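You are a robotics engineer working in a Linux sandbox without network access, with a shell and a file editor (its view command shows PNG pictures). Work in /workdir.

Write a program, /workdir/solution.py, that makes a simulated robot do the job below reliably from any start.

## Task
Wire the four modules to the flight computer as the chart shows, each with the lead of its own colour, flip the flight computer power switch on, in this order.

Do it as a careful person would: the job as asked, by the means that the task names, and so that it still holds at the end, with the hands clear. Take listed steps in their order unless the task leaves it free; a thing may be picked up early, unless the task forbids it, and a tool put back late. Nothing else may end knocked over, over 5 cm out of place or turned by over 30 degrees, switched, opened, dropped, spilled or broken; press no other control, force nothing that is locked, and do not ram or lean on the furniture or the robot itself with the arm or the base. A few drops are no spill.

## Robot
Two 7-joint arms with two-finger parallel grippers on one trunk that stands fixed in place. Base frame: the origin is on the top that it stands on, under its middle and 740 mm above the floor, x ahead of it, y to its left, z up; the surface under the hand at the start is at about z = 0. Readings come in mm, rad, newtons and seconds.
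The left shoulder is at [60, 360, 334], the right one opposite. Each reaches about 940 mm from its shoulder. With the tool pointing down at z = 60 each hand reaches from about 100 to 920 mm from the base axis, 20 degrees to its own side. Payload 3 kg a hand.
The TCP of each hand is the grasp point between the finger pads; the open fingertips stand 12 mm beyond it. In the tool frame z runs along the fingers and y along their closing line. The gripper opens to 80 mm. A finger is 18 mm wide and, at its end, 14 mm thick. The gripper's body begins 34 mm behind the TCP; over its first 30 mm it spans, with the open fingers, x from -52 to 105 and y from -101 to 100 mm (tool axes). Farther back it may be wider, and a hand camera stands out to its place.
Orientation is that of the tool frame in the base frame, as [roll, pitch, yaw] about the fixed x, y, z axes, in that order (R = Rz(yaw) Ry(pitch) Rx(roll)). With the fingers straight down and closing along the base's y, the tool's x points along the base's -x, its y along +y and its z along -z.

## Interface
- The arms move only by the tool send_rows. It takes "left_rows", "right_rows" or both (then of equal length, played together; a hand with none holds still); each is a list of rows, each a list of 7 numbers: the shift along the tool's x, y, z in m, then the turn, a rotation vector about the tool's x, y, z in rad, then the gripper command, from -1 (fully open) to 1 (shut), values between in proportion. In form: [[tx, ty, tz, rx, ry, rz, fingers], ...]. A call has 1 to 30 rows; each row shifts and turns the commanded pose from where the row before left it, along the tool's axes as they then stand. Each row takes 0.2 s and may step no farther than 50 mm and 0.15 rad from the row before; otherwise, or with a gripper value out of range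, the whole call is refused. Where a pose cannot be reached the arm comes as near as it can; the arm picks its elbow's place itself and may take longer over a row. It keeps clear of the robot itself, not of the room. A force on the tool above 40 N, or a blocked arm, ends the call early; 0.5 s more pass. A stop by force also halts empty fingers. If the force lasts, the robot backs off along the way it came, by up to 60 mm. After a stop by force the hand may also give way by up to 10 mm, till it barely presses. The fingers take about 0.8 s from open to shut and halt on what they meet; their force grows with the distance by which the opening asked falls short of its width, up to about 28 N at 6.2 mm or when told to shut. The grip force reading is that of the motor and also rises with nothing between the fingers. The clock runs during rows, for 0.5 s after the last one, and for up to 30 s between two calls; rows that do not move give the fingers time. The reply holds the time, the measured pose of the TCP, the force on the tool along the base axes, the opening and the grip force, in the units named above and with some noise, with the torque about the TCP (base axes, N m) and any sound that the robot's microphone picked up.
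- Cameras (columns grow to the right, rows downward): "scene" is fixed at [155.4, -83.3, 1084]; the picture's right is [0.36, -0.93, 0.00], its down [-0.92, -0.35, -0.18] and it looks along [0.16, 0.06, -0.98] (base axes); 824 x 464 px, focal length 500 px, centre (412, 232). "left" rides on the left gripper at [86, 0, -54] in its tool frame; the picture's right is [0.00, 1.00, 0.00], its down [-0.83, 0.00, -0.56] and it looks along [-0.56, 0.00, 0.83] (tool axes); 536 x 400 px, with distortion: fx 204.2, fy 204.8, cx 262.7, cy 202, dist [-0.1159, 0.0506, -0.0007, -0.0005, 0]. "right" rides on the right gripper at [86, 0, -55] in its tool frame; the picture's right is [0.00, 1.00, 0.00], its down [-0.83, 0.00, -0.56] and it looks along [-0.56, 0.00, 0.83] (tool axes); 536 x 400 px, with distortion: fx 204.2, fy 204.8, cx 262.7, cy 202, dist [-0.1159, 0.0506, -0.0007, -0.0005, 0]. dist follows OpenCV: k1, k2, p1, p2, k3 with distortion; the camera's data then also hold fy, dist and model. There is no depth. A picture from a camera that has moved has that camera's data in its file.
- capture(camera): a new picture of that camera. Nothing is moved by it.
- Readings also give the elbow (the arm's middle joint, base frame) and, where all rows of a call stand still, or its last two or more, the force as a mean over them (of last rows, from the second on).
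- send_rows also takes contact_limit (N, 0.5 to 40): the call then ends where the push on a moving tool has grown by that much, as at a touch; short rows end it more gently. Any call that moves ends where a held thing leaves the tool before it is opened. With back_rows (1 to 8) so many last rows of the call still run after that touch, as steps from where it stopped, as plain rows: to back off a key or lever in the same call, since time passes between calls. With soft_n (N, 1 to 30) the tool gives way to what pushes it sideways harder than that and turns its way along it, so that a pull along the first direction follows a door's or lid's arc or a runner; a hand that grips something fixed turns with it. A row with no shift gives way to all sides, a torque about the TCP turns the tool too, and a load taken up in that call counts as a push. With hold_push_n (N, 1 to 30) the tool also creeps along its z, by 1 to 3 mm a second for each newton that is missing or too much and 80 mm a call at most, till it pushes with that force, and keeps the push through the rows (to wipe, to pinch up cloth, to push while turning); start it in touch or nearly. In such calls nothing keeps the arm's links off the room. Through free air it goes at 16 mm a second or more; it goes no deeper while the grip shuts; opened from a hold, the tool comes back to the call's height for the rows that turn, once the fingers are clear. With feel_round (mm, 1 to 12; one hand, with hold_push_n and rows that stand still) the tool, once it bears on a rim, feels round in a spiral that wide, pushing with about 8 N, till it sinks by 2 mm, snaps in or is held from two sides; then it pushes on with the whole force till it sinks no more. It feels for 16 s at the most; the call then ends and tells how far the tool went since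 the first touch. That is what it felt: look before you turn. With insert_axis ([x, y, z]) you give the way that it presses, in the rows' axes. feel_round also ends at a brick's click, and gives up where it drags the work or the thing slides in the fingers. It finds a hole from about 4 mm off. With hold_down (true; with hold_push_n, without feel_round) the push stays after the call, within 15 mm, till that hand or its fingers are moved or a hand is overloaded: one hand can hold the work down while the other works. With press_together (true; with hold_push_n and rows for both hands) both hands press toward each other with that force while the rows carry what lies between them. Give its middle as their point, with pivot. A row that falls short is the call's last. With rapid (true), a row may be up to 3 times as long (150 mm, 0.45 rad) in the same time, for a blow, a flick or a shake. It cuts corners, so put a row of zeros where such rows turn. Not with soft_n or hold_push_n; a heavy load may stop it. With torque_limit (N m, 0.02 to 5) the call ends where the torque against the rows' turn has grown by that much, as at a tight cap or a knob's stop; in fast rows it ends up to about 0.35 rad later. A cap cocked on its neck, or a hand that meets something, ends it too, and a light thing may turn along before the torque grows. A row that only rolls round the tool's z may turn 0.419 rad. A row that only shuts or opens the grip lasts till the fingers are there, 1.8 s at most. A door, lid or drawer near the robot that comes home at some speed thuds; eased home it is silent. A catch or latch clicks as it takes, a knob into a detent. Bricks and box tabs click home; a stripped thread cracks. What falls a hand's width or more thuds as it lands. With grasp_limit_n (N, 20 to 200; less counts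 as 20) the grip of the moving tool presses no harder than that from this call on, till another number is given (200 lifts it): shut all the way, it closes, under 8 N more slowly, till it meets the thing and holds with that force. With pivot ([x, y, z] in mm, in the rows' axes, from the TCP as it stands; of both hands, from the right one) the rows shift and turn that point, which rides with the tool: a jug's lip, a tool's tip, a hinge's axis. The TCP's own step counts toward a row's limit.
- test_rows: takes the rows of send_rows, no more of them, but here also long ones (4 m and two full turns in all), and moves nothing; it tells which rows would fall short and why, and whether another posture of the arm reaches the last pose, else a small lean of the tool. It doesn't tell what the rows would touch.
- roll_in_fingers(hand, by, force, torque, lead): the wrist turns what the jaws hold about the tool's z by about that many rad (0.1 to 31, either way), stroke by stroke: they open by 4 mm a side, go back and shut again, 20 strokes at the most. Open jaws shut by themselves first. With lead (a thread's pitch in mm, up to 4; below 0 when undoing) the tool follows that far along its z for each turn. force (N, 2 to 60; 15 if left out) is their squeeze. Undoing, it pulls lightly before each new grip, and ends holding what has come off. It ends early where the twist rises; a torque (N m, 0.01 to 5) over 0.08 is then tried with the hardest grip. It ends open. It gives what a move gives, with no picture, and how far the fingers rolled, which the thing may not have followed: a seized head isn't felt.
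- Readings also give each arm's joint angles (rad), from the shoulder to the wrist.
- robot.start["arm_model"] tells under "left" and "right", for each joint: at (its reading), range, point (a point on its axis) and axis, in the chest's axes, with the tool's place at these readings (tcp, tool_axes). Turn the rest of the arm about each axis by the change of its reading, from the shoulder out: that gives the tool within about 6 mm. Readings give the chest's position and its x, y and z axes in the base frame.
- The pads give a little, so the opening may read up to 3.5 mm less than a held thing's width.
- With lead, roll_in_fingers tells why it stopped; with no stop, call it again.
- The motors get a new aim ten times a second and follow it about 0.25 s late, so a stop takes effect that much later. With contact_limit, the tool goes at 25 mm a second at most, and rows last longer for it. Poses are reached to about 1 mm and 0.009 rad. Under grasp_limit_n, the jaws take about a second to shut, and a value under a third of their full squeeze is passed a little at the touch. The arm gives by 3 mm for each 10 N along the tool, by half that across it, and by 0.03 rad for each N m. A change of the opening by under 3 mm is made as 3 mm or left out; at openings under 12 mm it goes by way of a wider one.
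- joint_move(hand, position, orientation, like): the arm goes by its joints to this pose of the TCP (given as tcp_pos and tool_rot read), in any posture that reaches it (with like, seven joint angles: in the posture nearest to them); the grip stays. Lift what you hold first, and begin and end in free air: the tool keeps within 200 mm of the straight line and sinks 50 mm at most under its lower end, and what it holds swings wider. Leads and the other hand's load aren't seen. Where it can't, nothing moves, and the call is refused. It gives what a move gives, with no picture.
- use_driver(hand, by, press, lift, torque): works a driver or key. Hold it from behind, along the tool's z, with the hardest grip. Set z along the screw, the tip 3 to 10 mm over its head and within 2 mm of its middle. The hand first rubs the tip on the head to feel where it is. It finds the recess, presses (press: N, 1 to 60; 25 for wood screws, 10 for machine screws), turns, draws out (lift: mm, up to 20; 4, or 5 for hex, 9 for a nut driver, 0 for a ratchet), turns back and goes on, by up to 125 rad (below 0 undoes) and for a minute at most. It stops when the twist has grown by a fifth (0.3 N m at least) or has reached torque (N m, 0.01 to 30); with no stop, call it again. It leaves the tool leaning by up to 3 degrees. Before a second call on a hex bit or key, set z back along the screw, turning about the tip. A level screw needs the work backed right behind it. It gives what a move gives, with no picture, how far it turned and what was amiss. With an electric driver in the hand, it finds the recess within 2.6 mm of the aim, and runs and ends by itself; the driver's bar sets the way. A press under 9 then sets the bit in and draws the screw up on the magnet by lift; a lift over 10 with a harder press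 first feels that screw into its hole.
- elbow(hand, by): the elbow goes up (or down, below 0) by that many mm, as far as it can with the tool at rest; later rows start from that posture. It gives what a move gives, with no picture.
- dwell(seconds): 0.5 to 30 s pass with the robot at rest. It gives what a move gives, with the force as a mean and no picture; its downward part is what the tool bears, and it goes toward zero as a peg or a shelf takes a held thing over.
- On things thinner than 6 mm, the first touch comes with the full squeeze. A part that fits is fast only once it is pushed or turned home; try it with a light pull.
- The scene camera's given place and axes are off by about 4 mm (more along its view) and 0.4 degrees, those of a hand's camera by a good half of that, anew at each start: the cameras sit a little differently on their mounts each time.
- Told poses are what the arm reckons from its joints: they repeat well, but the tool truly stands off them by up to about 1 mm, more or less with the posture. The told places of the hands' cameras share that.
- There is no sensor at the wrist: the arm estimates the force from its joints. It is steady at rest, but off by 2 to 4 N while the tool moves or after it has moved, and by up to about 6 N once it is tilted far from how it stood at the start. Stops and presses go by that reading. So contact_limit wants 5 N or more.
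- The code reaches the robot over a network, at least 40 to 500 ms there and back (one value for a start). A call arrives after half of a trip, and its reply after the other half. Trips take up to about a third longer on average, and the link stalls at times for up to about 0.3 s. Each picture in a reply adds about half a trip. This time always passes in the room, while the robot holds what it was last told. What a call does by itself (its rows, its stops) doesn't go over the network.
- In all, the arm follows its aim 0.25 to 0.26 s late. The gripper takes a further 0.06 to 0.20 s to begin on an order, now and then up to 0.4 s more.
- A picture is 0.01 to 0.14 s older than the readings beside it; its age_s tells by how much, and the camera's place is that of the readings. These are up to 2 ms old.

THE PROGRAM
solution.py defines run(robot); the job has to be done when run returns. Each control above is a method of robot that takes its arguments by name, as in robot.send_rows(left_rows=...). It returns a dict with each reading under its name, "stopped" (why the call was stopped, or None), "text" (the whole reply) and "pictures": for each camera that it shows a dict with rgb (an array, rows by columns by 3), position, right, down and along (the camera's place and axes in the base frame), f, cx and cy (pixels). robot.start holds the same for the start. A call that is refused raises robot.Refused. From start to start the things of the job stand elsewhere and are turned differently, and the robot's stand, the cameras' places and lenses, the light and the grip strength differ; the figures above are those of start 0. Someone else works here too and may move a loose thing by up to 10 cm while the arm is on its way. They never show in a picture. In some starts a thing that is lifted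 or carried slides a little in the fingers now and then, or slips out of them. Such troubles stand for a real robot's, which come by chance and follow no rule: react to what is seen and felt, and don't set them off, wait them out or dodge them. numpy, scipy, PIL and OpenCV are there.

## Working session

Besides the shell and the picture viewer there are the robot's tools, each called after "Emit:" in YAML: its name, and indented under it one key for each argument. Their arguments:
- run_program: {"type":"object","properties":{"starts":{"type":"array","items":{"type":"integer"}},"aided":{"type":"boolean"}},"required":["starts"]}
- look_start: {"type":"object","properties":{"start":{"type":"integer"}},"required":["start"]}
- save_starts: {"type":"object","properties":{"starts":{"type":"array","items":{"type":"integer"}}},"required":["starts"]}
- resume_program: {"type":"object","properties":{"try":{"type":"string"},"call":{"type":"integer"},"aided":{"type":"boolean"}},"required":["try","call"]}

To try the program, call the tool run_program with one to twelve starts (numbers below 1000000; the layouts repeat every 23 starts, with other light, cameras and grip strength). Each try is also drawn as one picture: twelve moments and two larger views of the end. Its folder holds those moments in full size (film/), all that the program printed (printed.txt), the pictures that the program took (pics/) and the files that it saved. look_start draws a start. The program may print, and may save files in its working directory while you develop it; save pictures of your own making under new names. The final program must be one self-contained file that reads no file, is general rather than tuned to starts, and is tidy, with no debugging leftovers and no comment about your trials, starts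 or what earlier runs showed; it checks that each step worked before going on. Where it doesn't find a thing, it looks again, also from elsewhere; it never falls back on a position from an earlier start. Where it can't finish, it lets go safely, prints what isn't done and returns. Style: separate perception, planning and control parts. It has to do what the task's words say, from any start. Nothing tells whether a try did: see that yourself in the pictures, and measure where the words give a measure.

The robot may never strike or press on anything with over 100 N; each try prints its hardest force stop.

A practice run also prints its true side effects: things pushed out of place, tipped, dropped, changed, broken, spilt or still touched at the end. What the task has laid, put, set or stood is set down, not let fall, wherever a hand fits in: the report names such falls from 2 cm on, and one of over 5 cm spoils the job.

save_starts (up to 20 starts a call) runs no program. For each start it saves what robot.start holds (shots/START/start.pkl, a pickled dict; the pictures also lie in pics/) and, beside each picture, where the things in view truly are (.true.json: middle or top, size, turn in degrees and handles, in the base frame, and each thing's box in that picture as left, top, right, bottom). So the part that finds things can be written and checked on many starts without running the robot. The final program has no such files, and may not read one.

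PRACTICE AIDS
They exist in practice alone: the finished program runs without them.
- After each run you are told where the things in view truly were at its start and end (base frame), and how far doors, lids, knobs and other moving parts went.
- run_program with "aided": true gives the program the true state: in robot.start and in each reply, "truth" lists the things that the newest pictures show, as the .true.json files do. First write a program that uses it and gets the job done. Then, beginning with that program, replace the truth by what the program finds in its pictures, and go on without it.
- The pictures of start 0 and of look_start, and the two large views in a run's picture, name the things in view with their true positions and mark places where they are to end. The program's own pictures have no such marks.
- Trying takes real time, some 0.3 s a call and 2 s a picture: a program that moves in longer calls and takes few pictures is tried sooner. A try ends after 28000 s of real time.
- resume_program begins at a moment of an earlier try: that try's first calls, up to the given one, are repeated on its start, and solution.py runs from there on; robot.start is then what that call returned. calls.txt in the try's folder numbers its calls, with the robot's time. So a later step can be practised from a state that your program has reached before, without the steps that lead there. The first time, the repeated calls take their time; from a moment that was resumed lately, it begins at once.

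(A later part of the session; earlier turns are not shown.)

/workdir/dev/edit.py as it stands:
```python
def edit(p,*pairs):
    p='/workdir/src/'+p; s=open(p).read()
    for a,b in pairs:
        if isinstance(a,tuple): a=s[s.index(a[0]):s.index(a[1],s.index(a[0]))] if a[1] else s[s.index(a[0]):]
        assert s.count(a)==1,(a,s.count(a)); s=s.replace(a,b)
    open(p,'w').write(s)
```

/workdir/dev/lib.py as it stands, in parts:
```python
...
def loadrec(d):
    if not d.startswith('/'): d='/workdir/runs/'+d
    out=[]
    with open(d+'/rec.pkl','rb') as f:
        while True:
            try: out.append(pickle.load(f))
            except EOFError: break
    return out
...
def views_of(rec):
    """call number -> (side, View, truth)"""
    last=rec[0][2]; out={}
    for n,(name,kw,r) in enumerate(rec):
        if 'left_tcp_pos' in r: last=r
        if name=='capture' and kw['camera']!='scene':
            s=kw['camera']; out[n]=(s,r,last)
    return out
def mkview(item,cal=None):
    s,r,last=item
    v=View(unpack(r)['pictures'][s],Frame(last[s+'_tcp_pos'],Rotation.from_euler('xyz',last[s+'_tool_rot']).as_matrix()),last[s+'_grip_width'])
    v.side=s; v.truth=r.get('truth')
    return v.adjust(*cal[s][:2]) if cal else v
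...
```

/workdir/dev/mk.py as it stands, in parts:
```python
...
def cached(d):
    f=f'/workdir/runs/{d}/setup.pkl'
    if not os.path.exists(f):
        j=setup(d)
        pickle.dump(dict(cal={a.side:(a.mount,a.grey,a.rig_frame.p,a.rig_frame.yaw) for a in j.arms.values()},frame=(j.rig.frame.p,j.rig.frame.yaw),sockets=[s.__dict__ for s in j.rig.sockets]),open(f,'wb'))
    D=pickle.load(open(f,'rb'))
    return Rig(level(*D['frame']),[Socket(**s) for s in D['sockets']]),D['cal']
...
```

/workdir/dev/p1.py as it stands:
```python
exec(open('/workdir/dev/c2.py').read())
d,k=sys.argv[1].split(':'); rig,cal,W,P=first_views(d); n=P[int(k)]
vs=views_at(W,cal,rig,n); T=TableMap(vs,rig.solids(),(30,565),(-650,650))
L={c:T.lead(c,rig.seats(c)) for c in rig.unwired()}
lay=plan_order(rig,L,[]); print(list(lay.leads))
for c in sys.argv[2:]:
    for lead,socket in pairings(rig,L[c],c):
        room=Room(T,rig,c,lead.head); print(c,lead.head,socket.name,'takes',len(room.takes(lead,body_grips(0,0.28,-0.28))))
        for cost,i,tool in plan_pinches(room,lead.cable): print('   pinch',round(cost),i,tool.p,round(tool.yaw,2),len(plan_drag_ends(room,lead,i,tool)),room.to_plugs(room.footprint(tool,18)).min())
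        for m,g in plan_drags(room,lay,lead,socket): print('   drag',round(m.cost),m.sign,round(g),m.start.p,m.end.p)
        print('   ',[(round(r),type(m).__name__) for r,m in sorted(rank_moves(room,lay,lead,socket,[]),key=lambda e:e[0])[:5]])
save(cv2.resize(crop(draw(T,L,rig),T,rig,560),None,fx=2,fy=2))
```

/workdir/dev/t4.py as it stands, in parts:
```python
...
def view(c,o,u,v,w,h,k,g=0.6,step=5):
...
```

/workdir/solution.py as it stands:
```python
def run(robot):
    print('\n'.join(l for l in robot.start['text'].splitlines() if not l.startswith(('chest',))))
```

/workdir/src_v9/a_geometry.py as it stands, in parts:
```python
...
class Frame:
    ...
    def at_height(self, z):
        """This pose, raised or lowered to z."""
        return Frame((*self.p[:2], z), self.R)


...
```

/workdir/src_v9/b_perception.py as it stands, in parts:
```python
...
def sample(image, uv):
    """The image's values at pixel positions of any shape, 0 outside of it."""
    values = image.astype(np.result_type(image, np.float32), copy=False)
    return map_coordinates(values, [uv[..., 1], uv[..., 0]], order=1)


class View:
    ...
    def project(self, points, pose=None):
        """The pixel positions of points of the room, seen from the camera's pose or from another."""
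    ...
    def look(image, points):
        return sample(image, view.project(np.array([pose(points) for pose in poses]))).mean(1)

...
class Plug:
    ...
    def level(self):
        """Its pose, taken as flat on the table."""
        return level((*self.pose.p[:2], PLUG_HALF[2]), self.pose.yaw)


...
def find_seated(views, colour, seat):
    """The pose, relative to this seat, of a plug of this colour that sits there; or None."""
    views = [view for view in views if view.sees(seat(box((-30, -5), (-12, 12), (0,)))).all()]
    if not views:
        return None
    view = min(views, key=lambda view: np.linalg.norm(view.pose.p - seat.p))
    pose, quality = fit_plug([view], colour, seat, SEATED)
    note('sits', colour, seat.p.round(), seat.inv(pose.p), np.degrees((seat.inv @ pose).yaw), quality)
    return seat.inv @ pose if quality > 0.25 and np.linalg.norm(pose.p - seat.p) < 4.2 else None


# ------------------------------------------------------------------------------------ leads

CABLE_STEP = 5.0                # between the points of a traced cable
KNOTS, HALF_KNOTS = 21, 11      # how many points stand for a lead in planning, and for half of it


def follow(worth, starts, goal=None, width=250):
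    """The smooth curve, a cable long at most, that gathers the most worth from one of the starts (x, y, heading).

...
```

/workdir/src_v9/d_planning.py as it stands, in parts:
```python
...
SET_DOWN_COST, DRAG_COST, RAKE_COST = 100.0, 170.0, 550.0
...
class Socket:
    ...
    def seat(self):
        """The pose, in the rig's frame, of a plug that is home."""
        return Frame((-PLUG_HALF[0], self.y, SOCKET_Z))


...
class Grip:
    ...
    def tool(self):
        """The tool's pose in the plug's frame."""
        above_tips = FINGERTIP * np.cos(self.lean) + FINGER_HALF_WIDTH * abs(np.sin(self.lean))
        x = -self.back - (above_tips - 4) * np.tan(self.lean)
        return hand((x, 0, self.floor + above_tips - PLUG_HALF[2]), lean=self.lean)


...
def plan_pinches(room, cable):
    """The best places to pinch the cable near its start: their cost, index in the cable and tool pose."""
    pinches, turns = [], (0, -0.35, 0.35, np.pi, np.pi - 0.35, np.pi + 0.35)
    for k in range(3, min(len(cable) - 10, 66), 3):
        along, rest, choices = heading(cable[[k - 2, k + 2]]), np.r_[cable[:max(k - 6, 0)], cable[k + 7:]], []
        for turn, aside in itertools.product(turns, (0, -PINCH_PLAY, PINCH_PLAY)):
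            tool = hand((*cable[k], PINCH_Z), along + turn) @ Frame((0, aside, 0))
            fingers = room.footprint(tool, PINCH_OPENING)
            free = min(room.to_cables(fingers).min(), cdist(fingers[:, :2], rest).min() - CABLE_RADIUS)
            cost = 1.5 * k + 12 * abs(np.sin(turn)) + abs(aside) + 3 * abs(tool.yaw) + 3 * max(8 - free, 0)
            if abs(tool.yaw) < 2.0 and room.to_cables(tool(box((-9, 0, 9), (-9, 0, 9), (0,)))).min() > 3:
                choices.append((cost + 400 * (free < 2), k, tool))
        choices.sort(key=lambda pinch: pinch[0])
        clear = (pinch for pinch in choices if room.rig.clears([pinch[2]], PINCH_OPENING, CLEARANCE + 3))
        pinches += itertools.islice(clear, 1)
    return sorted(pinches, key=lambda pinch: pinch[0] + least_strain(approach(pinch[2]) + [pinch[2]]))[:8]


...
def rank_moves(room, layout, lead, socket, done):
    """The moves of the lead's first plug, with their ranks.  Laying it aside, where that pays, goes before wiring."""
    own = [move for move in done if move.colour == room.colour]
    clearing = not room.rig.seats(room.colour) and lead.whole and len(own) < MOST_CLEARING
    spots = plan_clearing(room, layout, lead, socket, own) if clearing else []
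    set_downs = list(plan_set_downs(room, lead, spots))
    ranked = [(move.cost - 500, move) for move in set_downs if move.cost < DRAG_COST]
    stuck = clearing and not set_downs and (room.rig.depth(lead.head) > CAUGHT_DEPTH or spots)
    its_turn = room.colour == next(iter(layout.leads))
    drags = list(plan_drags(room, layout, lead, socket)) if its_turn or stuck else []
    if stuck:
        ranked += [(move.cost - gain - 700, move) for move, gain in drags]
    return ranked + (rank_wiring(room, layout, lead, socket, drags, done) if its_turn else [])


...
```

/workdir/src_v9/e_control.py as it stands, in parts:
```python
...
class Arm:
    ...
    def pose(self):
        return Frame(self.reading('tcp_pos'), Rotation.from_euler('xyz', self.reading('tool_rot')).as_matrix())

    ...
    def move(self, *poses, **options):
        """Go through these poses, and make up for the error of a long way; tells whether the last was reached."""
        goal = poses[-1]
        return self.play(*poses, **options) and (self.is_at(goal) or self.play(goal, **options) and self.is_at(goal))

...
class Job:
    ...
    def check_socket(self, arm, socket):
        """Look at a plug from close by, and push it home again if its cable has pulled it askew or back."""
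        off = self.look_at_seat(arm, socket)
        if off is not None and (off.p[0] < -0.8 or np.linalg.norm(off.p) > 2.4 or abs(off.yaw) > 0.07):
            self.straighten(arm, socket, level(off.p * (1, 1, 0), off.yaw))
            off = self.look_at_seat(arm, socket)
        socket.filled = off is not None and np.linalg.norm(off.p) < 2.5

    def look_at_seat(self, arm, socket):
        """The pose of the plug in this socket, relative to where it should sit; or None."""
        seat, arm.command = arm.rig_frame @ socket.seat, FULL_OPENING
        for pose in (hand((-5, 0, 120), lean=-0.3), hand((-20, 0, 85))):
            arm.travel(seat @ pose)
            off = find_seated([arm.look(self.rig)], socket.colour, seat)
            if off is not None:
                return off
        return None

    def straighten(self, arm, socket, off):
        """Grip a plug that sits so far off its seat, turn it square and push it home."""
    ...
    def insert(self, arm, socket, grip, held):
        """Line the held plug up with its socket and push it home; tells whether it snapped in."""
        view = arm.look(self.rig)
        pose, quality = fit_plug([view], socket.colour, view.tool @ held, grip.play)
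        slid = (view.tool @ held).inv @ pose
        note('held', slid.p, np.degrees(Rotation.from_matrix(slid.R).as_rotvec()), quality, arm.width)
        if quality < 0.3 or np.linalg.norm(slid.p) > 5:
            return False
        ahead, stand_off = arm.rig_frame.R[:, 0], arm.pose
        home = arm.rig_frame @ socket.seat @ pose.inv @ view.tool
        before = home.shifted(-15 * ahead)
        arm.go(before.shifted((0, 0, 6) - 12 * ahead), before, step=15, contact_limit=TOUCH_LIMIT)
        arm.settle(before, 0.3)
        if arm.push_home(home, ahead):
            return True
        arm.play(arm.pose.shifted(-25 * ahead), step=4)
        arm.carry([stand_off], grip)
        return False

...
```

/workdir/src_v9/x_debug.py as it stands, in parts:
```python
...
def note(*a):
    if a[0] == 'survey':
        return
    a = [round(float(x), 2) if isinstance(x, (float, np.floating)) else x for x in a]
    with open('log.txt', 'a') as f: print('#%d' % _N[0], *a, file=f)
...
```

```bash
cd /workdir && python3 - <<'E'
exec(open('/workdir/dev/edit.py').read())
edit('d_planning.py',("""            if abs(tool.yaw) < 2.0 and room.to_cables(tool(box((-9, 0, 9), (-9, 0, 9), (0,)))).min() > 3:
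""","""            between = tool(box((-9, 0, 9), (-9, 0, 9), (0,)))
            if abs(tool.yaw) < 2.0 and room.to_cables(between).min() > 3 and room.to_plugs(fingers).min() > 2:
"""),
("""        ranked += [(move.cost - gain - 700, move) for move, gain in drags]
""","""        ranked += [(move.cost - gain - 700, move) for move, gain in drags if move.cost < RAKE_COST]
"""))
edit('b_perception.py',('''    return seat.inv @ pose if quality > 0.25 and np.linalg.norm(pose.p - seat.p) < 4.2 else None
''','''    return seat.inv @ pose if quality > 0.25 and np.linalg.norm(pose.p - seat.p) < 4.2 else None


def find_skew(view, seat):
    """How far a seated plug is turned about its nose, from the place of its black boot as seen from behind it."""
    across = np.linspace(-9, 9, 73)
    value = sample(view.hsv[..., 2], view.project(seat(box((-22, -20, -18), across, (0,))))).reshape(3, -1).mean(0)
    ground = min(value[across < -4].max(), value[across > 4].max())
    dark = np.maximum((ground + value.min()) / 2 - value, 0) + 1e-9
    return -np.average(across, weights=dark) / 40
'''))
E
cat > dev/s3.py <<'E'
exec(open('/workdir/dev/mk.py').read())
import re
rows=[]
for d in [x.split('/')[-1] for g in sys.argv[1:] for x in sorted(glob.glob('/workdir/runs/'+g))]:
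    try: rig,cal=cached(d)
    except BaseException as e: continue
    rec=loadrec(d); V=views_of(rec)
    for l in [l for l in open(f'/workdir/runs/{d}/log.txt') if ' sits ' in l]:
        n=int(l.split()[0][1:])
        if n not in V or V[n][2][V[n][0]+'_tcp_pos'][2]>160: continue
        v=mkview(V[n],cal); colour=l.split()[2]
        p=np.array([float(x) for x in re.findall(r'-?[\d.]+',l.split(colour)[1])[:3]])
        fr=level(*cal[v.side][2:]); s=min(rig.sockets,key=lambda s:np.linalg.norm(fr(s.seat.p)-p)); seat=fr@s.seat
        tr=[t for t in v.truth or [] if t['name']=='plug' and np.linalg.norm(np.array(t['centre'])-seat.p)<8]
        if not tr: continue
        y=(tr[0]['yaw']+180)%180-90; k=np.degrees(find_skew(v,seat)); rows.append((s.name,y,k))
        if abs(y)>1.5 or abs(k-y)>1.5: print(d,n,s.name,'true',y,tr[0]['centre'],'boot %.1f'%k,round(v.tool.p[2]),flush=True)
for nm in sorted({r[0] for r in rows}):
    e=[r[2]-r[1] for r in rows if r[0]==nm]; print(nm.ljust(18),len(e),np.percentile(e,[0,5,50,95,100]))
E
time python3 dev/s3.py '023_*' '024_*' '025_*' '026_*' '027_*' '028_*' '031_*' 2>&1 | cut -c1-150
```

```text
023_start31 47 the red module true 8.0 [439.0, 307.0, 24.0] boot 7.1 143
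023_start31 73 port E true -1.0 [440.0, -48.0, 24.0] boot 0.6 144
024_start44 44 the red module true 5.0 [440.0, 209.0, 24.0] boot 3.9 143
024_start44 66 port E true -8.0 [439.0, -146.0, 24.0] boot -5.8 144
024_start44 76 port E true 0.0 [440.0, -148.0, 24.0] boot 1.7 144
024_start44 80 port A true 0.0 [440.0, -20.0, 24.0] boot 1.7 143
025_start53 1350 port E true -13.0 [438.0, 6.0, 24.0] boot -9.3 144
025_start60 599 the red module true 3.0 [440.0, 309.0, 25.0] boot 3.6 143
025_start76 539 the red module true 0.0 [440.0, 360.0, 24.0] boot 1.7 144
026_start106 449 the red module true 2.0 [440.0, 309.0, 24.0] boot 2.5 143
026_start106 464 port E true -3.0 [440.0, -47.0, 25.0] boot -1.7 144
026_start62 567 port E true 0.0 [440.0, -48.0, 24.0] boot 1.5 143
026_start65 585 the blue module true 0.0 [440.0, -360.0, 24.0] boot -1.7 144
026_start69 492 port A true 0.0 [440.0, 80.0, 24.0] boot 1.6 144
027_start119 567 the yellow module true 3.0 [440.0, 289.0, 24.0] boot 2.4 144
027_start119 588 the blue module true 0.0 [440.0, -210.0, 24.0] boot -1.6 142
027_start125 665 the red module true 3.0 [440.0, 309.0, 24.0] boot 2.7 143
027_start125 684 the blue module true 0.0 [440.0, -310.0, 24.0] boot -1.8 146
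027_start125 694 the blue module true 0.0 [440.0, -310.0, 24.0] boot -1.5 145
027_start128 445 port E true 0.0 [440.0, -48.0, 24.0] boot 2.0 143
027_start133 433 the yellow module true 2.0 [440.0, 189.0, 25.0] boot 1.3 144
027_start137 558 port C true 0.0 [441.0, 116.0, 24.0] boot 1.6 144
027_start137 560 port E true 0.0 [440.0, 52.0, 24.0] boot 3.3 145
028_start138 477 the blue module true 0.0 [440.0, -310.0, 24.0] boot -1.5 145
028_start139 474 port A true 0.0 [440.0, 80.0, 24.0] boot 1.5 145
028_start140 493 the red module true 0.0 [440.0, 310.0, 24.0] boot 1.5 144
028_start144 480 the blue module true 0.0 [440.0, -310.0, 24.0] boot -1.9 145
028_start144 486 port E true -2.0 [440.0, -47.0, 25.0] boot -1.9 145
028_start148 395 port A true 0.0 [440.0, 80.0, 24.0] boot 1.7 143
028_start158 494 the blue module true 0.0 [440.0, -260.0, 24.0] boot -1.6 143
031_start1021 565 port A true 0.0 [440.0, 180.0, 24.0] boot 1.7 144
port A             49 [-0.25 -0.02  0.69  1.62  1.74]
port C             49 [-0.49 -0.26  0.55  1.47  1.61]
port E             51 [-0.76 -0.22  0.72  2.09  3.7 ]
port F             49 [-1.12 -0.52  0.11  0.79  1.22]
the blue module    50 [-1.85 -1.66 -0.64  0.25  0.63]
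the green module   49 [-1.43 -0.68  0.29  1.1   1.4 ]
the red module     52 [-1.42 -0.87  0.38  1.33  1.65]
the yellow module  56 [-1.35 -1.1   0.12  0.86  1.44]
real	0m48.543s
user	0m41.880s
sys	0m6.224s
```

```bash
cd /workdir && python3 - <<'E'
exec(open('/workdir/dev/edit.py').read())
edit('b_perception.py',('''    """How far a seated plug is turned about its nose, from the place of its black boot as seen from behind it."""
    across = np.linspace(-9, 9, 73)
    value = sample(view.hsv[..., 2], view.project(seat(box((-22, -20, -18), across, (0,))))).reshape(3, -1).mean(0)
''','''    """How far a plug is turned in the mouth of its socket, from the place of its black boot as seen from behind."""
    along, across = np.array([-22, -20, -18]), np.linspace(-9, 9, 73)
    value = sample(view.hsv[..., 2], view.project(seat(box(along, across, (0,))))).reshape(len(along), -1).mean(0)
'''),("    return -np.average(across, weights=dark) / 40\n","    return np.average(across, weights=dark) / (along.mean() - PLUG_HALF[0])\n"))
edit('e_control.py',("""np.linalg.norm(off.p) > 2.4 or abs(off.yaw) > 0.07):
            self.straighten(arm, socket, level(off.p * (1, 1, 0), off.yaw))
""","""np.linalg.norm(off.p) > 2.4 or abs(off.yaw) > 0.042):
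            self.straighten(arm, socket, off.at_height(0))
"""),("""            off = find_seated([arm.look(self.rig)], socket.colour, seat)
            if off is not None:
                return off
""","""            view = arm.look(self.rig)
            off = find_seated([view], socket.colour, seat)
            if off is not None:
                note('skew', socket.name, np.degrees(find_skew(view, seat)))
                return level(off.p, find_skew(view, seat))
"""))
E
./build.sh && export OMP_NUM_THREADS=1 && (time python3 dev/sim.py $(seq 0 22) -q) 2>&1 | tail -5; python3 dev/p1.py 034_start1003:0 yellow | grep -v "drag "
```

```text
 moves 393 max 23 {'UNDER:': 1, 'UNDER!': 2, 'CLASP': 2, '~': 47, 'D ': 57, 'NONE': 0}

real	5m1.791s
user	9m47.350s
sys	0m1.961s
['red', 'blue', 'yellow', 'green']
yellow [ 391.3 -499.9] port A takes 3
   pinch 6 3 [ 355.52 -484.28   13.2 ] -0.51 113 174.41775415727665
   pinch 11 6 [ 342.72 -476.47   13.2 ] -0.56 114 168.91422582484444
   pinch 15 9 [ 330.   -468.52   13.2 ] -0.55 114 164.41891969713384
   pinch 116 60 [ 287.1  -290.39   13.2 ] 0.73 86 71.80023281724304
   pinch 92 57 [ 272.13 -296.68   13.2 ] 0.42 86 94.32942282279794
   pinch 19 12 [ 317.04 -461.01   13.2 ] -0.48 114 162.09549687077129
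   pinch 83 54 [ 257.37 -300.1    13.2 ] 0.65 89 104.56137800838545
   pinch 24 15 [ 303.59 -454.37   13.2 ] -0.46 113 162.01415958762024
    [(-765, 'Carry'), (-765, 'Carry'), (-426, 'Carry')]
yellow [ 422.76 -240.66] the yellow module takes 0
   pinch 53 27 [ 276.68 -294.86   13.2 ] 0.39 112 89.99427859976797
   pinch 47 30 [ 261.53 -297.36   13.2 ] 0.55 109 101.71362076730803
   pinch 52 33 [ 250.22 -306.99   13.2 ] 0.85 106 110.07619103882334
   pinch 57 36 [ 241.64 -319.26   13.2 ] 1.05 101 119.51555424175889
   pinch 446 9 [ 360.05 -256.84   13.2 ] -0.07 109 8.484967076969683
   pinch 464 21 [ 303.11 -283.95   13.2 ] 0.03 115 64.71324764297447
   pinch 461 24 [ 289.07 -285.55   13.2 ] 0.38 114 75.433029256168
   pinch 62 39 [ 235.38 -332.85   13.2 ] 1.2 100 128.80364317800272
    []
```

```bash
cd /workdir && cp -r src src_v10 && ls && wc -l src/* && cat build.sh && diff -r src src_v9
```

```text
build.sh
dev
pics
runs
shots
solution.py
src
src_v1
src_v10
src_v2
src_v3
src_v4
src_v5
src_v6
src_v7
src_v8
src_v9
start0
v
  142 src/a_geometry.py
  548 src/b_perception.py
  650 src/d_planning.py
  552 src/e_control.py
   38 src/x_debug.py
 1930 total
#!/bin/sh
# build.sh: with logging;  build.sh final: without
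cd /workdir
if [ "$1" = final ]; then cat src/[a-w]_*.py | grep -vE '(^ *|: )note\(' > solution.py; else cat src/[a-x]_*.py > solution.py; fi
python3 -c "import solution"
diff -r src/b_perception.py src_v9/b_perception.py
354,362d353
< def find_skew(view, seat):
<     """How far a plug is turned in the mouth of its socket, from the place of its black boot as seen from behind."""
<     along, across = np.array([-22, -20, -18]), np.linspace(-9, 9, 73)
<     value = sample(view.hsv[..., 2], view.project(seat(box(along, across, (0,))))).reshape(len(along), -1).mean(0)
<     ground = min(value[across < -4].max(), value[across > 4].max())
<     dark = np.maximum((ground + value.min()) / 2 - value, 0) + 1e-9
<     return np.average(across, weights=dark) / (along.mean() - PLUG_HALF[0])
< 
< 
diff -r src/d_planning.py src_v9/d_planning.py
506,507c506
<             between = tool(box((-9, 0, 9), (-9, 0, 9), (0,)))
<             if abs(tool.yaw) < 2.0 and room.to_cables(between).min() > 3 and room.to_plugs(fingers).min() > 2:
---
>             if abs(tool.yaw) < 2.0 and room.to_cables(tool(box((-9, 0, 9), (-9, 0, 9), (0,)))).min() > 3:
631c630
<         ranked += [(move.cost - gain - 700, move) for move, gain in drags if move.cost < RAKE_COST]
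---
>         ranked += [(move.cost - gain - 700, move) for move, gain in drags]
diff -r src/e_control.py src_v9/e_control.py
332,333c332,333
<         if off is not None and (off.p[0] < -0.8 or np.linalg.norm(off.p) > 2.4 or abs(off.yaw) > 0.042):
<             self.straighten(arm, socket, off.at_height(0))
---
>         if off is not None and (off.p[0] < -0.8 or np.linalg.norm(off.p) > 2.4 or abs(off.yaw) > 0.07):
>             self.straighten(arm, socket, level(off.p * (1, 1, 0), off.yaw))
342,343c342
<             view = arm.look(self.rig)
<             off = find_seated([view], socket.colour, seat)
---
>             off = find_seated([arm.look(self.rig)], socket.colour, seat)
345,346c344
<                 note('skew', socket.name, np.degrees(find_skew(view, seat)))
<                 return level(off.p, find_skew(view, seat))
---
>                 return off
```

```bash
cd /workdir && cat src/a_geometry.py src/e_control.py | head -420
```

```text
"""Wire the four modules to the flight computer as the chart shows, then switch it on.

The hand cameras are first fitted to the port labels; then the modules are found and the chart is
read.  After that the robot goes round one loop: look at the plugs that are in, trace the loose
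leads, choose one move (lay a lead aside, draw a plug into the open, or plug it in) and make it.
The switch is tipped over only once all eight plugs have been seen to be home.

Lengths are in mm and angles in rad.  The file has four parts: geometry, perception, planning and
control; run() is at its end.
"""
import itertools
from contextlib import suppress
from dataclasses import dataclass, replace
from functools import lru_cache

import cv2
import numpy as np
from scipy.ndimage import distance_transform_edt, find_objects, label, map_coordinates
from scipy.optimize import least_squares
from scipy.spatial import ConvexHull, KDTree
from scipy.spatial.distance import cdist
from scipy.spatial.transform import Rotation

# =============================================================================================
# Geometry: frames, and the dimensions of the robot and of the parts
# =============================================================================================


class Frame:
    """A rigid pose.  Calling it maps points from its own axes to those of its parent."""

    def __init__(self, p=(0, 0, 0), R=np.eye(3)):
        self.p, self.R = np.array(p, float), np.array(R, float)

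    def __call__(self, points):
        return np.asarray(points, float) @ self.R.T + self.p

    def __matmul__(self, other):
        return Frame(self(other.p), self.R @ other.R)

    @property
    def inv(self):
        return Frame(-self.R.T @ self.p, self.R.T)

    @property
    def yaw(self):
        return np.arctan2(-self.R[0, 1], self.R[1, 1])

    def nudged(self, twist):
        """This pose shifted by twist[:3] and turned by twist[3:], both in its own axes."""
        return self @ Frame(twist[:3], Rotation.from_rotvec(twist[3:]).as_matrix())

    def shifted(self, by):
        """This pose shifted along its parent's axes."""
        return Frame(self.p + by, self.R)

    def at_height(self, z):
        """This pose, raised or lowered to z."""
        return Frame((*self.p[:2], z), self.R)


def level(p, yaw=0.0):
    """An upright frame at p whose x axis has the given heading."""
    return Frame(p, Rotation.from_euler('z', yaw).as_matrix())


def hand(p, yaw=0.0, lean=0.0):
    """A tool pose with the fingers down, the camera behind and the fingertips leaning ahead."""
    return Frame(p, Rotation.from_euler('ZY', (yaw, -lean)).as_matrix() @ np.diag([-1.0, 1.0, -1.0]))


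def box(x, y, z):
    """The corners of a box, from its ranges along the axes."""
    return np.array(list(itertools.product(x, y, z)), float)


def wrap(angle):
    """The same angle, between -pi and pi."""
    return (angle + np.pi) % (2 * np.pi) - np.pi


def direction(angle):
    """The unit vector on the table for each angle."""
    return np.stack([np.cos(angle), np.sin(angle)], -1)


def heading(lines):
    """Which way each line of points on the table points at its start."""
    nose = lines[..., 0, :] - lines[..., 1, :]
    return np.arctan2(nose[..., 1], nose[..., 0])


# The left arm; the right one is its mirror image.
SHOULDER = np.array([60.0, 360.0, 334.0])
WRIST_BEHIND, WRIST_INWARD = 207.0, 88.0    # from the TCP along the tool, and from there toward the shoulder
EASY_REACH = (255.0, 640.0)                 # from the shoulder to the wrist
BASE_ROOM = 245.0                           # from the other arm's base to the TCP

# The hand, in the tool frame.
FULL_OPENING = 80.0
FINGERTIP = 12.0                    # how far the fingertips stand beyond the TCP
FINGER_HALF_WIDTH = 9.0
FINGER_THICKNESS = 14.0
PALM = box((-31, 31), (-101, 101), (-100, -34))
PALM_EDGE = np.linspace((28, -101, -36), (28, 101, -36), 15)    # the rounded edge that the camera looks past
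HAND_FITTINGS = [box((-52, -31), (-35, 35), (-100, -40)), box((31, 105), (-22, 22), (-100, -46))]


def finger_parts(opening):
    """The corners of the convex pieces that make up both fingers."""
    w = opening / 2
    tip = box((-9, 9), (w, w + FINGER_THICKNESS), (-6, FINGERTIP))
    link = np.r_[box((-9, 9), (w + 4, w + 16), (-5,)), box((-12, 12), (w + 17, w + 37), (-25, -36))]
    return [part * (1, sign, 1) for part in (tip, link) for sign in (1, -1)]


# A plug, in a frame at the middle of its body with x toward its nose.
PLUG_HALF = np.array([14.0, 10.0, 7.0])
PLUG_CHAMFER = 1.5
PLUG_BODY = np.concatenate([box(*np.outer(PLUG_HALF - PLUG_CHAMFER * (1 - axis), (-1, 1))) for axis in np.eye(3)])
BOOT_END = -24.0
PLUG_BOOT = np.r_[box((-14,), (-4, 4), (-4, 4)), box((BOOT_END,), (-3, 3), (-3, 3))]
CABLE_RADIUS = 2.0
CABLE_LENGTH = 425.0                # from boot to boot

# The rig, in a frame on the table under the middle of the computer's front, with x into it.
PORTS = 'ABCDEF'
PORT_Y = np.linspace(80.0, -80.0, len(PORTS))
SOCKET_Z = 24.0
COMPUTER = box((0, 78), (-101, 101), (0, 51))
COMPUTER_TOP = [box((29, 78), (-23, 90), (50, 60)), box((33, 67), (-78, -62), (50, 84))]    # fins, switch
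SWITCH_PIVOT_X = 50.0
FRONT_LABEL_Z, FRONT_LABEL_SIZE = 41.0, (13.0, 13.0)
TOP_LABEL_X, TOP_LABEL_Z, TOP_LABEL_SIZE = 9.5, 50.3, (14.0, 14.0)
MODULE_LABEL_Z, MODULE_LABEL_SIZE = 39.0, (44.0, 9.0)
MODULE = box((0, 58), (-35, 35), (0, 48))
MODULE_TOP = {'red': box((5, 54), (-25, 25), (48, 81)),          # lidar
              'yellow': box((39, 53), (-27, -13), (48, 128)),    # antenna
              'green': box((27, 49), (-32, 32), (48, 63)),       # camera
              'blue': box((3, 55), (-27, 27), (48, 63))}         # receiver
CHART_MIDDLE = (185, 0, 230)        # about where the chart's diagram stands
CHART_PITCH = 0.147                 # from port to port on it, in widths of the computer's box


# =============================================================================================
# Control
# =============================================================================================

PULL_LIMIT = 10.0       # N; about what pulls a plug out
TOUCH_LIMIT = 12.0      # N; clear of the noise in the force
PUSH_LIMIT = 22.0       # N; enough to send a plug home


class Setback(Exception):
    """A step did not work."""


class Arm:
    """One arm with its hand and camera."""

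    def __init__(self, robot, side):
        self.robot, self.side = robot, side
        self.sign = 1 if side == 'left' else -1
        self.reply = robot.start
        self.upright = list(self.reading('joint angles'))
        self.aside = hand((340, 560 * self.sign, 300))      # where it waits, out of the other's way
        self.command = FULL_OPENING
        self.taken_at = None                                # the pose at which it took what it holds
        self.opening = FULL_OPENING                         # the opening with which it lets that go
        self.mount, self.grey, self.rig_frame = np.zeros(6), None, None

    def reading(self, name):
        """One of this arm's readings in its last reply."""
        return self.reply[f'{self.side}_{name}']

    @property
    def pose(self):
        return Frame(self.reading('tcp_pos'), Rotation.from_euler('xyz', self.reading('tool_rot')).as_matrix())

    @property
    def width(self):
        return self.reading('grip_width')

    @property
    def twisted(self):
        """Has the arm wound itself far from its upright posture?"""
        return np.abs(np.array(self.reading('joint angles'))[[2, 4]]).max() > 0.8

    def heard(self, sound):
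        """Did the microphone pick this up during the last call?"""
        return any(line.startswith('heard') and sound in line for line in self.reply['text'].splitlines())

    def is_at(self, pose):
        """Is the hand about at this pose?"""
        off = pose.inv @ self.pose
        return np.linalg.norm(off.p) < 5 and Rotation.from_matrix(off.R).magnitude() < 0.06

    def rows(self, poses, step=45.0, turn=0.13):
        """Rows that lead in straight lines from the present pose through these."""
        rows, last = [], self.pose
        for pose in poses:
            rotation = Rotation.from_matrix(last.R.T @ pose.R).as_rotvec()
            count = int(max(np.linalg.norm(pose.p - last.p) / step, np.linalg.norm(rotation) / turn)) + 1
            for k in range(count):
                axes = last.R @ Rotation.from_rotvec(rotation * k / count).as_matrix()
                shift = axes.T @ (pose.p - last.p) / count / 1000
                rows.append([*map(float, shift), *map(float, rotation / count), 1 - 2 * self.command / FULL_OPENING])
            last = pose
        return rows

    def play(self, *poses, step=45.0, **options):
        """Send the hand through these poses; tells whether that went without a stop."""
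        rows = self.rows(poses, step)
        for first in range(0, len(rows), 30):
            self.reply = self.robot.send_rows(**{f'{self.side}_rows': rows[first:first + 30]}, **options)
            if self.reply['stopped'] or 'out of reach' in self.reply['text']:
                return False
        return True

    def move(self, *poses, **options):
        """Go through these poses, and make up for the error of a long way; tells whether the last was reached."""
        goal = poses[-1]
        return self.play(*poses, **options) and (self.is_at(goal) or self.play(goal, **options) and self.is_at(goal))

    def go(self, *poses, **options):
        """The same, for a way that has to be free."""
        if not self.move(*poses, **options):
            raise Setback(f'the {self.side} arm was stopped on its way')

    def settle(self, pose, tolerance=0.4):
        """Come to a pose nearby as exactly as the joints allow."""
        for _ in range(3):
            off = self.pose.inv @ pose
            twist = np.r_[off.p, Rotation.from_matrix(off.R).as_rotvec()]
            if np.abs(twist[:3]).max() < tolerance:
                break
            self.play(self.pose.nudged(0.8 * twist))

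    def reaches(self, poses):
        """Could the arm go through these poses from where it is?"""
        reply = self.robot.test_rows(**{f'{self.side}_rows': self.rows(poses, 1000.0, 1.5)})
        return 'fall short' not in reply['text']

    def untwist(self, pose):
        """Go to a pose in free air by the joints, into the posture nearest to that of the start."""
        angles = Rotation.from_matrix(pose.R).as_euler('xyz')
        with suppress(self.robot.Refused):
            self.reply = self.robot.joint_move(hand=self.side, position=pose.p.tolist(),
                                               orientation=angles.tolist(), like=self.upright)

    def travel(self, pose):
        """Go to a pose in free air, by the joints if the straight way is barred."""
        if not self.move(pose):
            self.untwist(pose)
        if not self.is_at(pose):
            raise Setback(f'the {self.side} arm found no way')

    def rise(self):
        """Come up from the table; if the arm is too cramped for that, outward first and with the wrist turned back."""
        high, low = approach(self.pose)
        if self.pose.p[2] < 120 and not self.move(self.pose.at_height(low.p[2]), low, high):
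            high = hand(high.p, self.pose.yaw + 0.3 * self.reading('joint angles')[-1])
            self.move(high.at_height(self.pose.p[2]), high, contact_limit=TOUCH_LIMIT)

    def fingers(self, opening):
        """Open or shut the fingers, with the hand at rest."""
        self.command = opening
        self.play(self.pose)

    def straddle(self, tool, above):
        """Line the open fingers up so far above a plug, lower them just behind their place and slide them up to it."""
        behind = tool.shifted(np.r_[-2 * direction(tool.yaw), 0])
        self.go(behind.shifted((0, 0, above)), contact_limit=TOUCH_LIMIT)
        self.settle(behind.shifted((0, 0, above)), 0.7)
        self.go(behind, tool, step=3, contact_limit=TOUCH_LIMIT)

    def touch_down(self, tool):
        """Bring the fingertips down to a pose just over the table."""
        self.go(tool.shifted((0, 0, 20)), contact_limit=TOUCH_LIMIT)
        self.go(tool.shifted((0, 0, 3)), step=4, contact_limit=TOUCH_LIMIT)
        self.settle(tool)

    def take(self, widths, opening):
        """Shut the fingers on a thing that is about so wide, and that is to be let go with this opening."""
        self.taken_at, self.opening = self.pose, opening
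        self.fingers(0)
        if not widths[0] < self.width < widths[1]:
            raise Setback('the fingers did not close on the lead alone')

    def carry(self, poses, grip):
        """Take the held plug through these poses, without pulling hard on its cable."""
        self.go(*poses, step=20, contact_limit=PULL_LIMIT)
        if not grip.widths[0] < self.width < grip.widths[1]:
            raise Setback('the plug slipped from the fingers')

    def push_home(self, home, ahead):
        """Push the held plug ahead until it snaps in; tells whether it did.

        If a straight push fails, feel for the mouth; then rock the plug, which may have tipped in the fingers."""
        axis = (home.R.T @ ahead).tolist()
        self.play(home.shifted(8 * ahead), step=2, contact_limit=PUSH_LIMIT)
        note('push', self.heard('snap'), (self.pose.p - home.p).round(1))
        if not self.heard('snap'):
            self.play(*[self.pose] * 10, hold_push_n=PUSH_LIMIT, feel_round=4, insert_axis=axis)
            note('feel', self.heard('snap'), (self.pose.p - home.p).round(1))
        up = 1 if self.pose.p[2] < home.p[2] else -1
        for rise in (3 * up, 6 * up, -3 * up, -6 * up):
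            if not self.heard('snap'):
                goal = home.shifted((self.pose.p - home.p) @ ahead * ahead + (0, 0, rise))
                self.play(goal, goal, goal, step=1, hold_push_n=20, insert_axis=axis)
                note('rock', self.heard('snap'), (self.pose.p - home.p).round(1))
        return self.heard('snap')

    def release(self):
        """Open the fingers and lift them off."""
        self.taken_at = None
        self.fingers(self.opening)
        self.play(self.pose.shifted((0, 0, 30)), step=15)

    def put_down(self, place, above=1.5):
        """Bring what the hand holds to this place and heading, lower it as it was taken, and release it."""
        turned = level((*place.p[:2], self.pose.p[2]), place.yaw - self.taken_at.yaw) @ Frame(R=self.taken_at.R)
        if self.width > 1:
            self.move(turned, step=20, contact_limit=PULL_LIMIT)
            self.play(self.pose.at_height(self.taken_at.p[2] + above), step=4, contact_limit=TOUCH_LIMIT)
        self.release()

    def look(self, rig=None):
        """A new view by this hand's camera."""
        view = View(self.robot.capture(camera=self.side)['pictures'][self.side], self.pose, self.width)
        if self.grey is None:
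            self.grey = table_grey(view)
        if rig:
            view.modules = rig.modules()
        return view.adjust(self.mount, self.grey)


class Job:
    """The steps of the job, and what is known of it so far."""
    MOST_MOVES = 80
    MOVES_IN_TURN = 12      # after so many on one lead, the others get their turn

    def __init__(self, robot):
        self.robot = robot
        self.arms = {1: Arm(robot, 'left'), -1: Arm(robot, 'right')}
        self.rig = None
        self.done = []                              # the moves that were begun
        self.turns = dict.fromkeys(COLOURS, 0)      # how many were each lead's own
        self.setbacks = 0                           # since the last move that went through
        self.switched_on = False

    # --------------------------------------------------------------------------- both arms

    def move_both(self, pose_for):
        """Bring each arm to its pose in free air, together where that works."""
        poses = {arm: pose_for(arm) for arm in self.arms.values()}
        rows = [arm.rows([pose]) for arm, pose in poses.items()]
        count = max(map(len, rows))
        if count <= 30:
            left, right = (r + [[0.0] * 6 + r[-1][6:]] * (count - len(r)) for r in rows)
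            reply = self.robot.send_rows(left_rows=left, right_rows=right)
            for arm in poses:
                arm.reply = reply
        for arm, pose in poses.items():
            if not arm.is_at(pose):
                arm.travel(pose)

    def look_down(self, frame, x, y, z=230.0, lean=-0.15):
        """A picture by each hand, from y to its own side of the frame."""
        for arm in self.arms.values():
            arm.command = FULL_OPENING
        self.move_both(lambda arm: frame @ hand((x, y * arm.sign, z), lean=lean))
        return [arm.look(self.rig) for arm in self.arms.values()]

    def park(self):
        """Set down whatever is held, and bring both hands up and aside."""
        for arm in self.arms.values():
            if arm.taken_at is not None:
                in_place = self.rig.clears([arm.pose.at_height(arm.taken_at.p[2])], arm.opening)
                arm.put_down(arm.pose if in_place else lift_path(self.rig, arm.pose)[-1])
            arm.rise()
        with suppress(Setback):
            if not all(arm.is_at(arm.aside) for arm in self.arms.values()):
                self.move_both(lambda arm: arm.aside)
        for arm in self.arms.values():
            if arm.twisted or not arm.is_at(arm.aside):
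                arm.untwist(arm.aside)

    def nearer_arm(self, point):
        """The arm on this point's side."""
        return self.arms[1 if point[1] > 0 else -1]

    # ------------------------------------------------------------------ the rig and the chart

    def find_rig(self):
        """Find the computer and the modules, and read which port each is to be wired to."""
        self.move_both(lambda arm: arm.pose.at_height(max(arm.pose.p[2], 400)))
        self.move_both(lambda arm: hand((400, 220 * arm.sign, 400)))
        for x, y in ((400, 190), (450, 260), (340, 150), (450, 380)):
            frame = find_computer(self.look_down(Frame(), x, y))
            if frame is not None:
                break
        else:
            raise Setback('the flight computer was not found')
        self.park()
        modules, ports = {}, None
        for arm in self.arms.values():
            self.calibrate_arm(arm, frame)
            modules.update(self.find_modules(arm))
            ports = ports or self.read_chart(arm)
            self.park()
        if len(modules) < len(COLOURS) or ports is None:
            raise Setback('a module was not found' if ports else 'the chart could not be read')
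        sockets = [Socket(f'the {colour} module', colour, y, True) for colour, y in modules.items()]
        sockets += [Socket(f'port {PORTS[k]}', colour, PORT_Y[k], False) for colour, k in ports.items()]
        frames = [arm.rig_frame for arm in self.arms.values()]
        self.rig = Rig(level(np.mean([f.p for f in frames], 0), np.mean([f.yaw for f in frames])), sockets)

    def calibrate_arm(self, arm, frame):
        """Fit the arm's camera and the rig's frame, as this arm finds it, to the port labels."""
```

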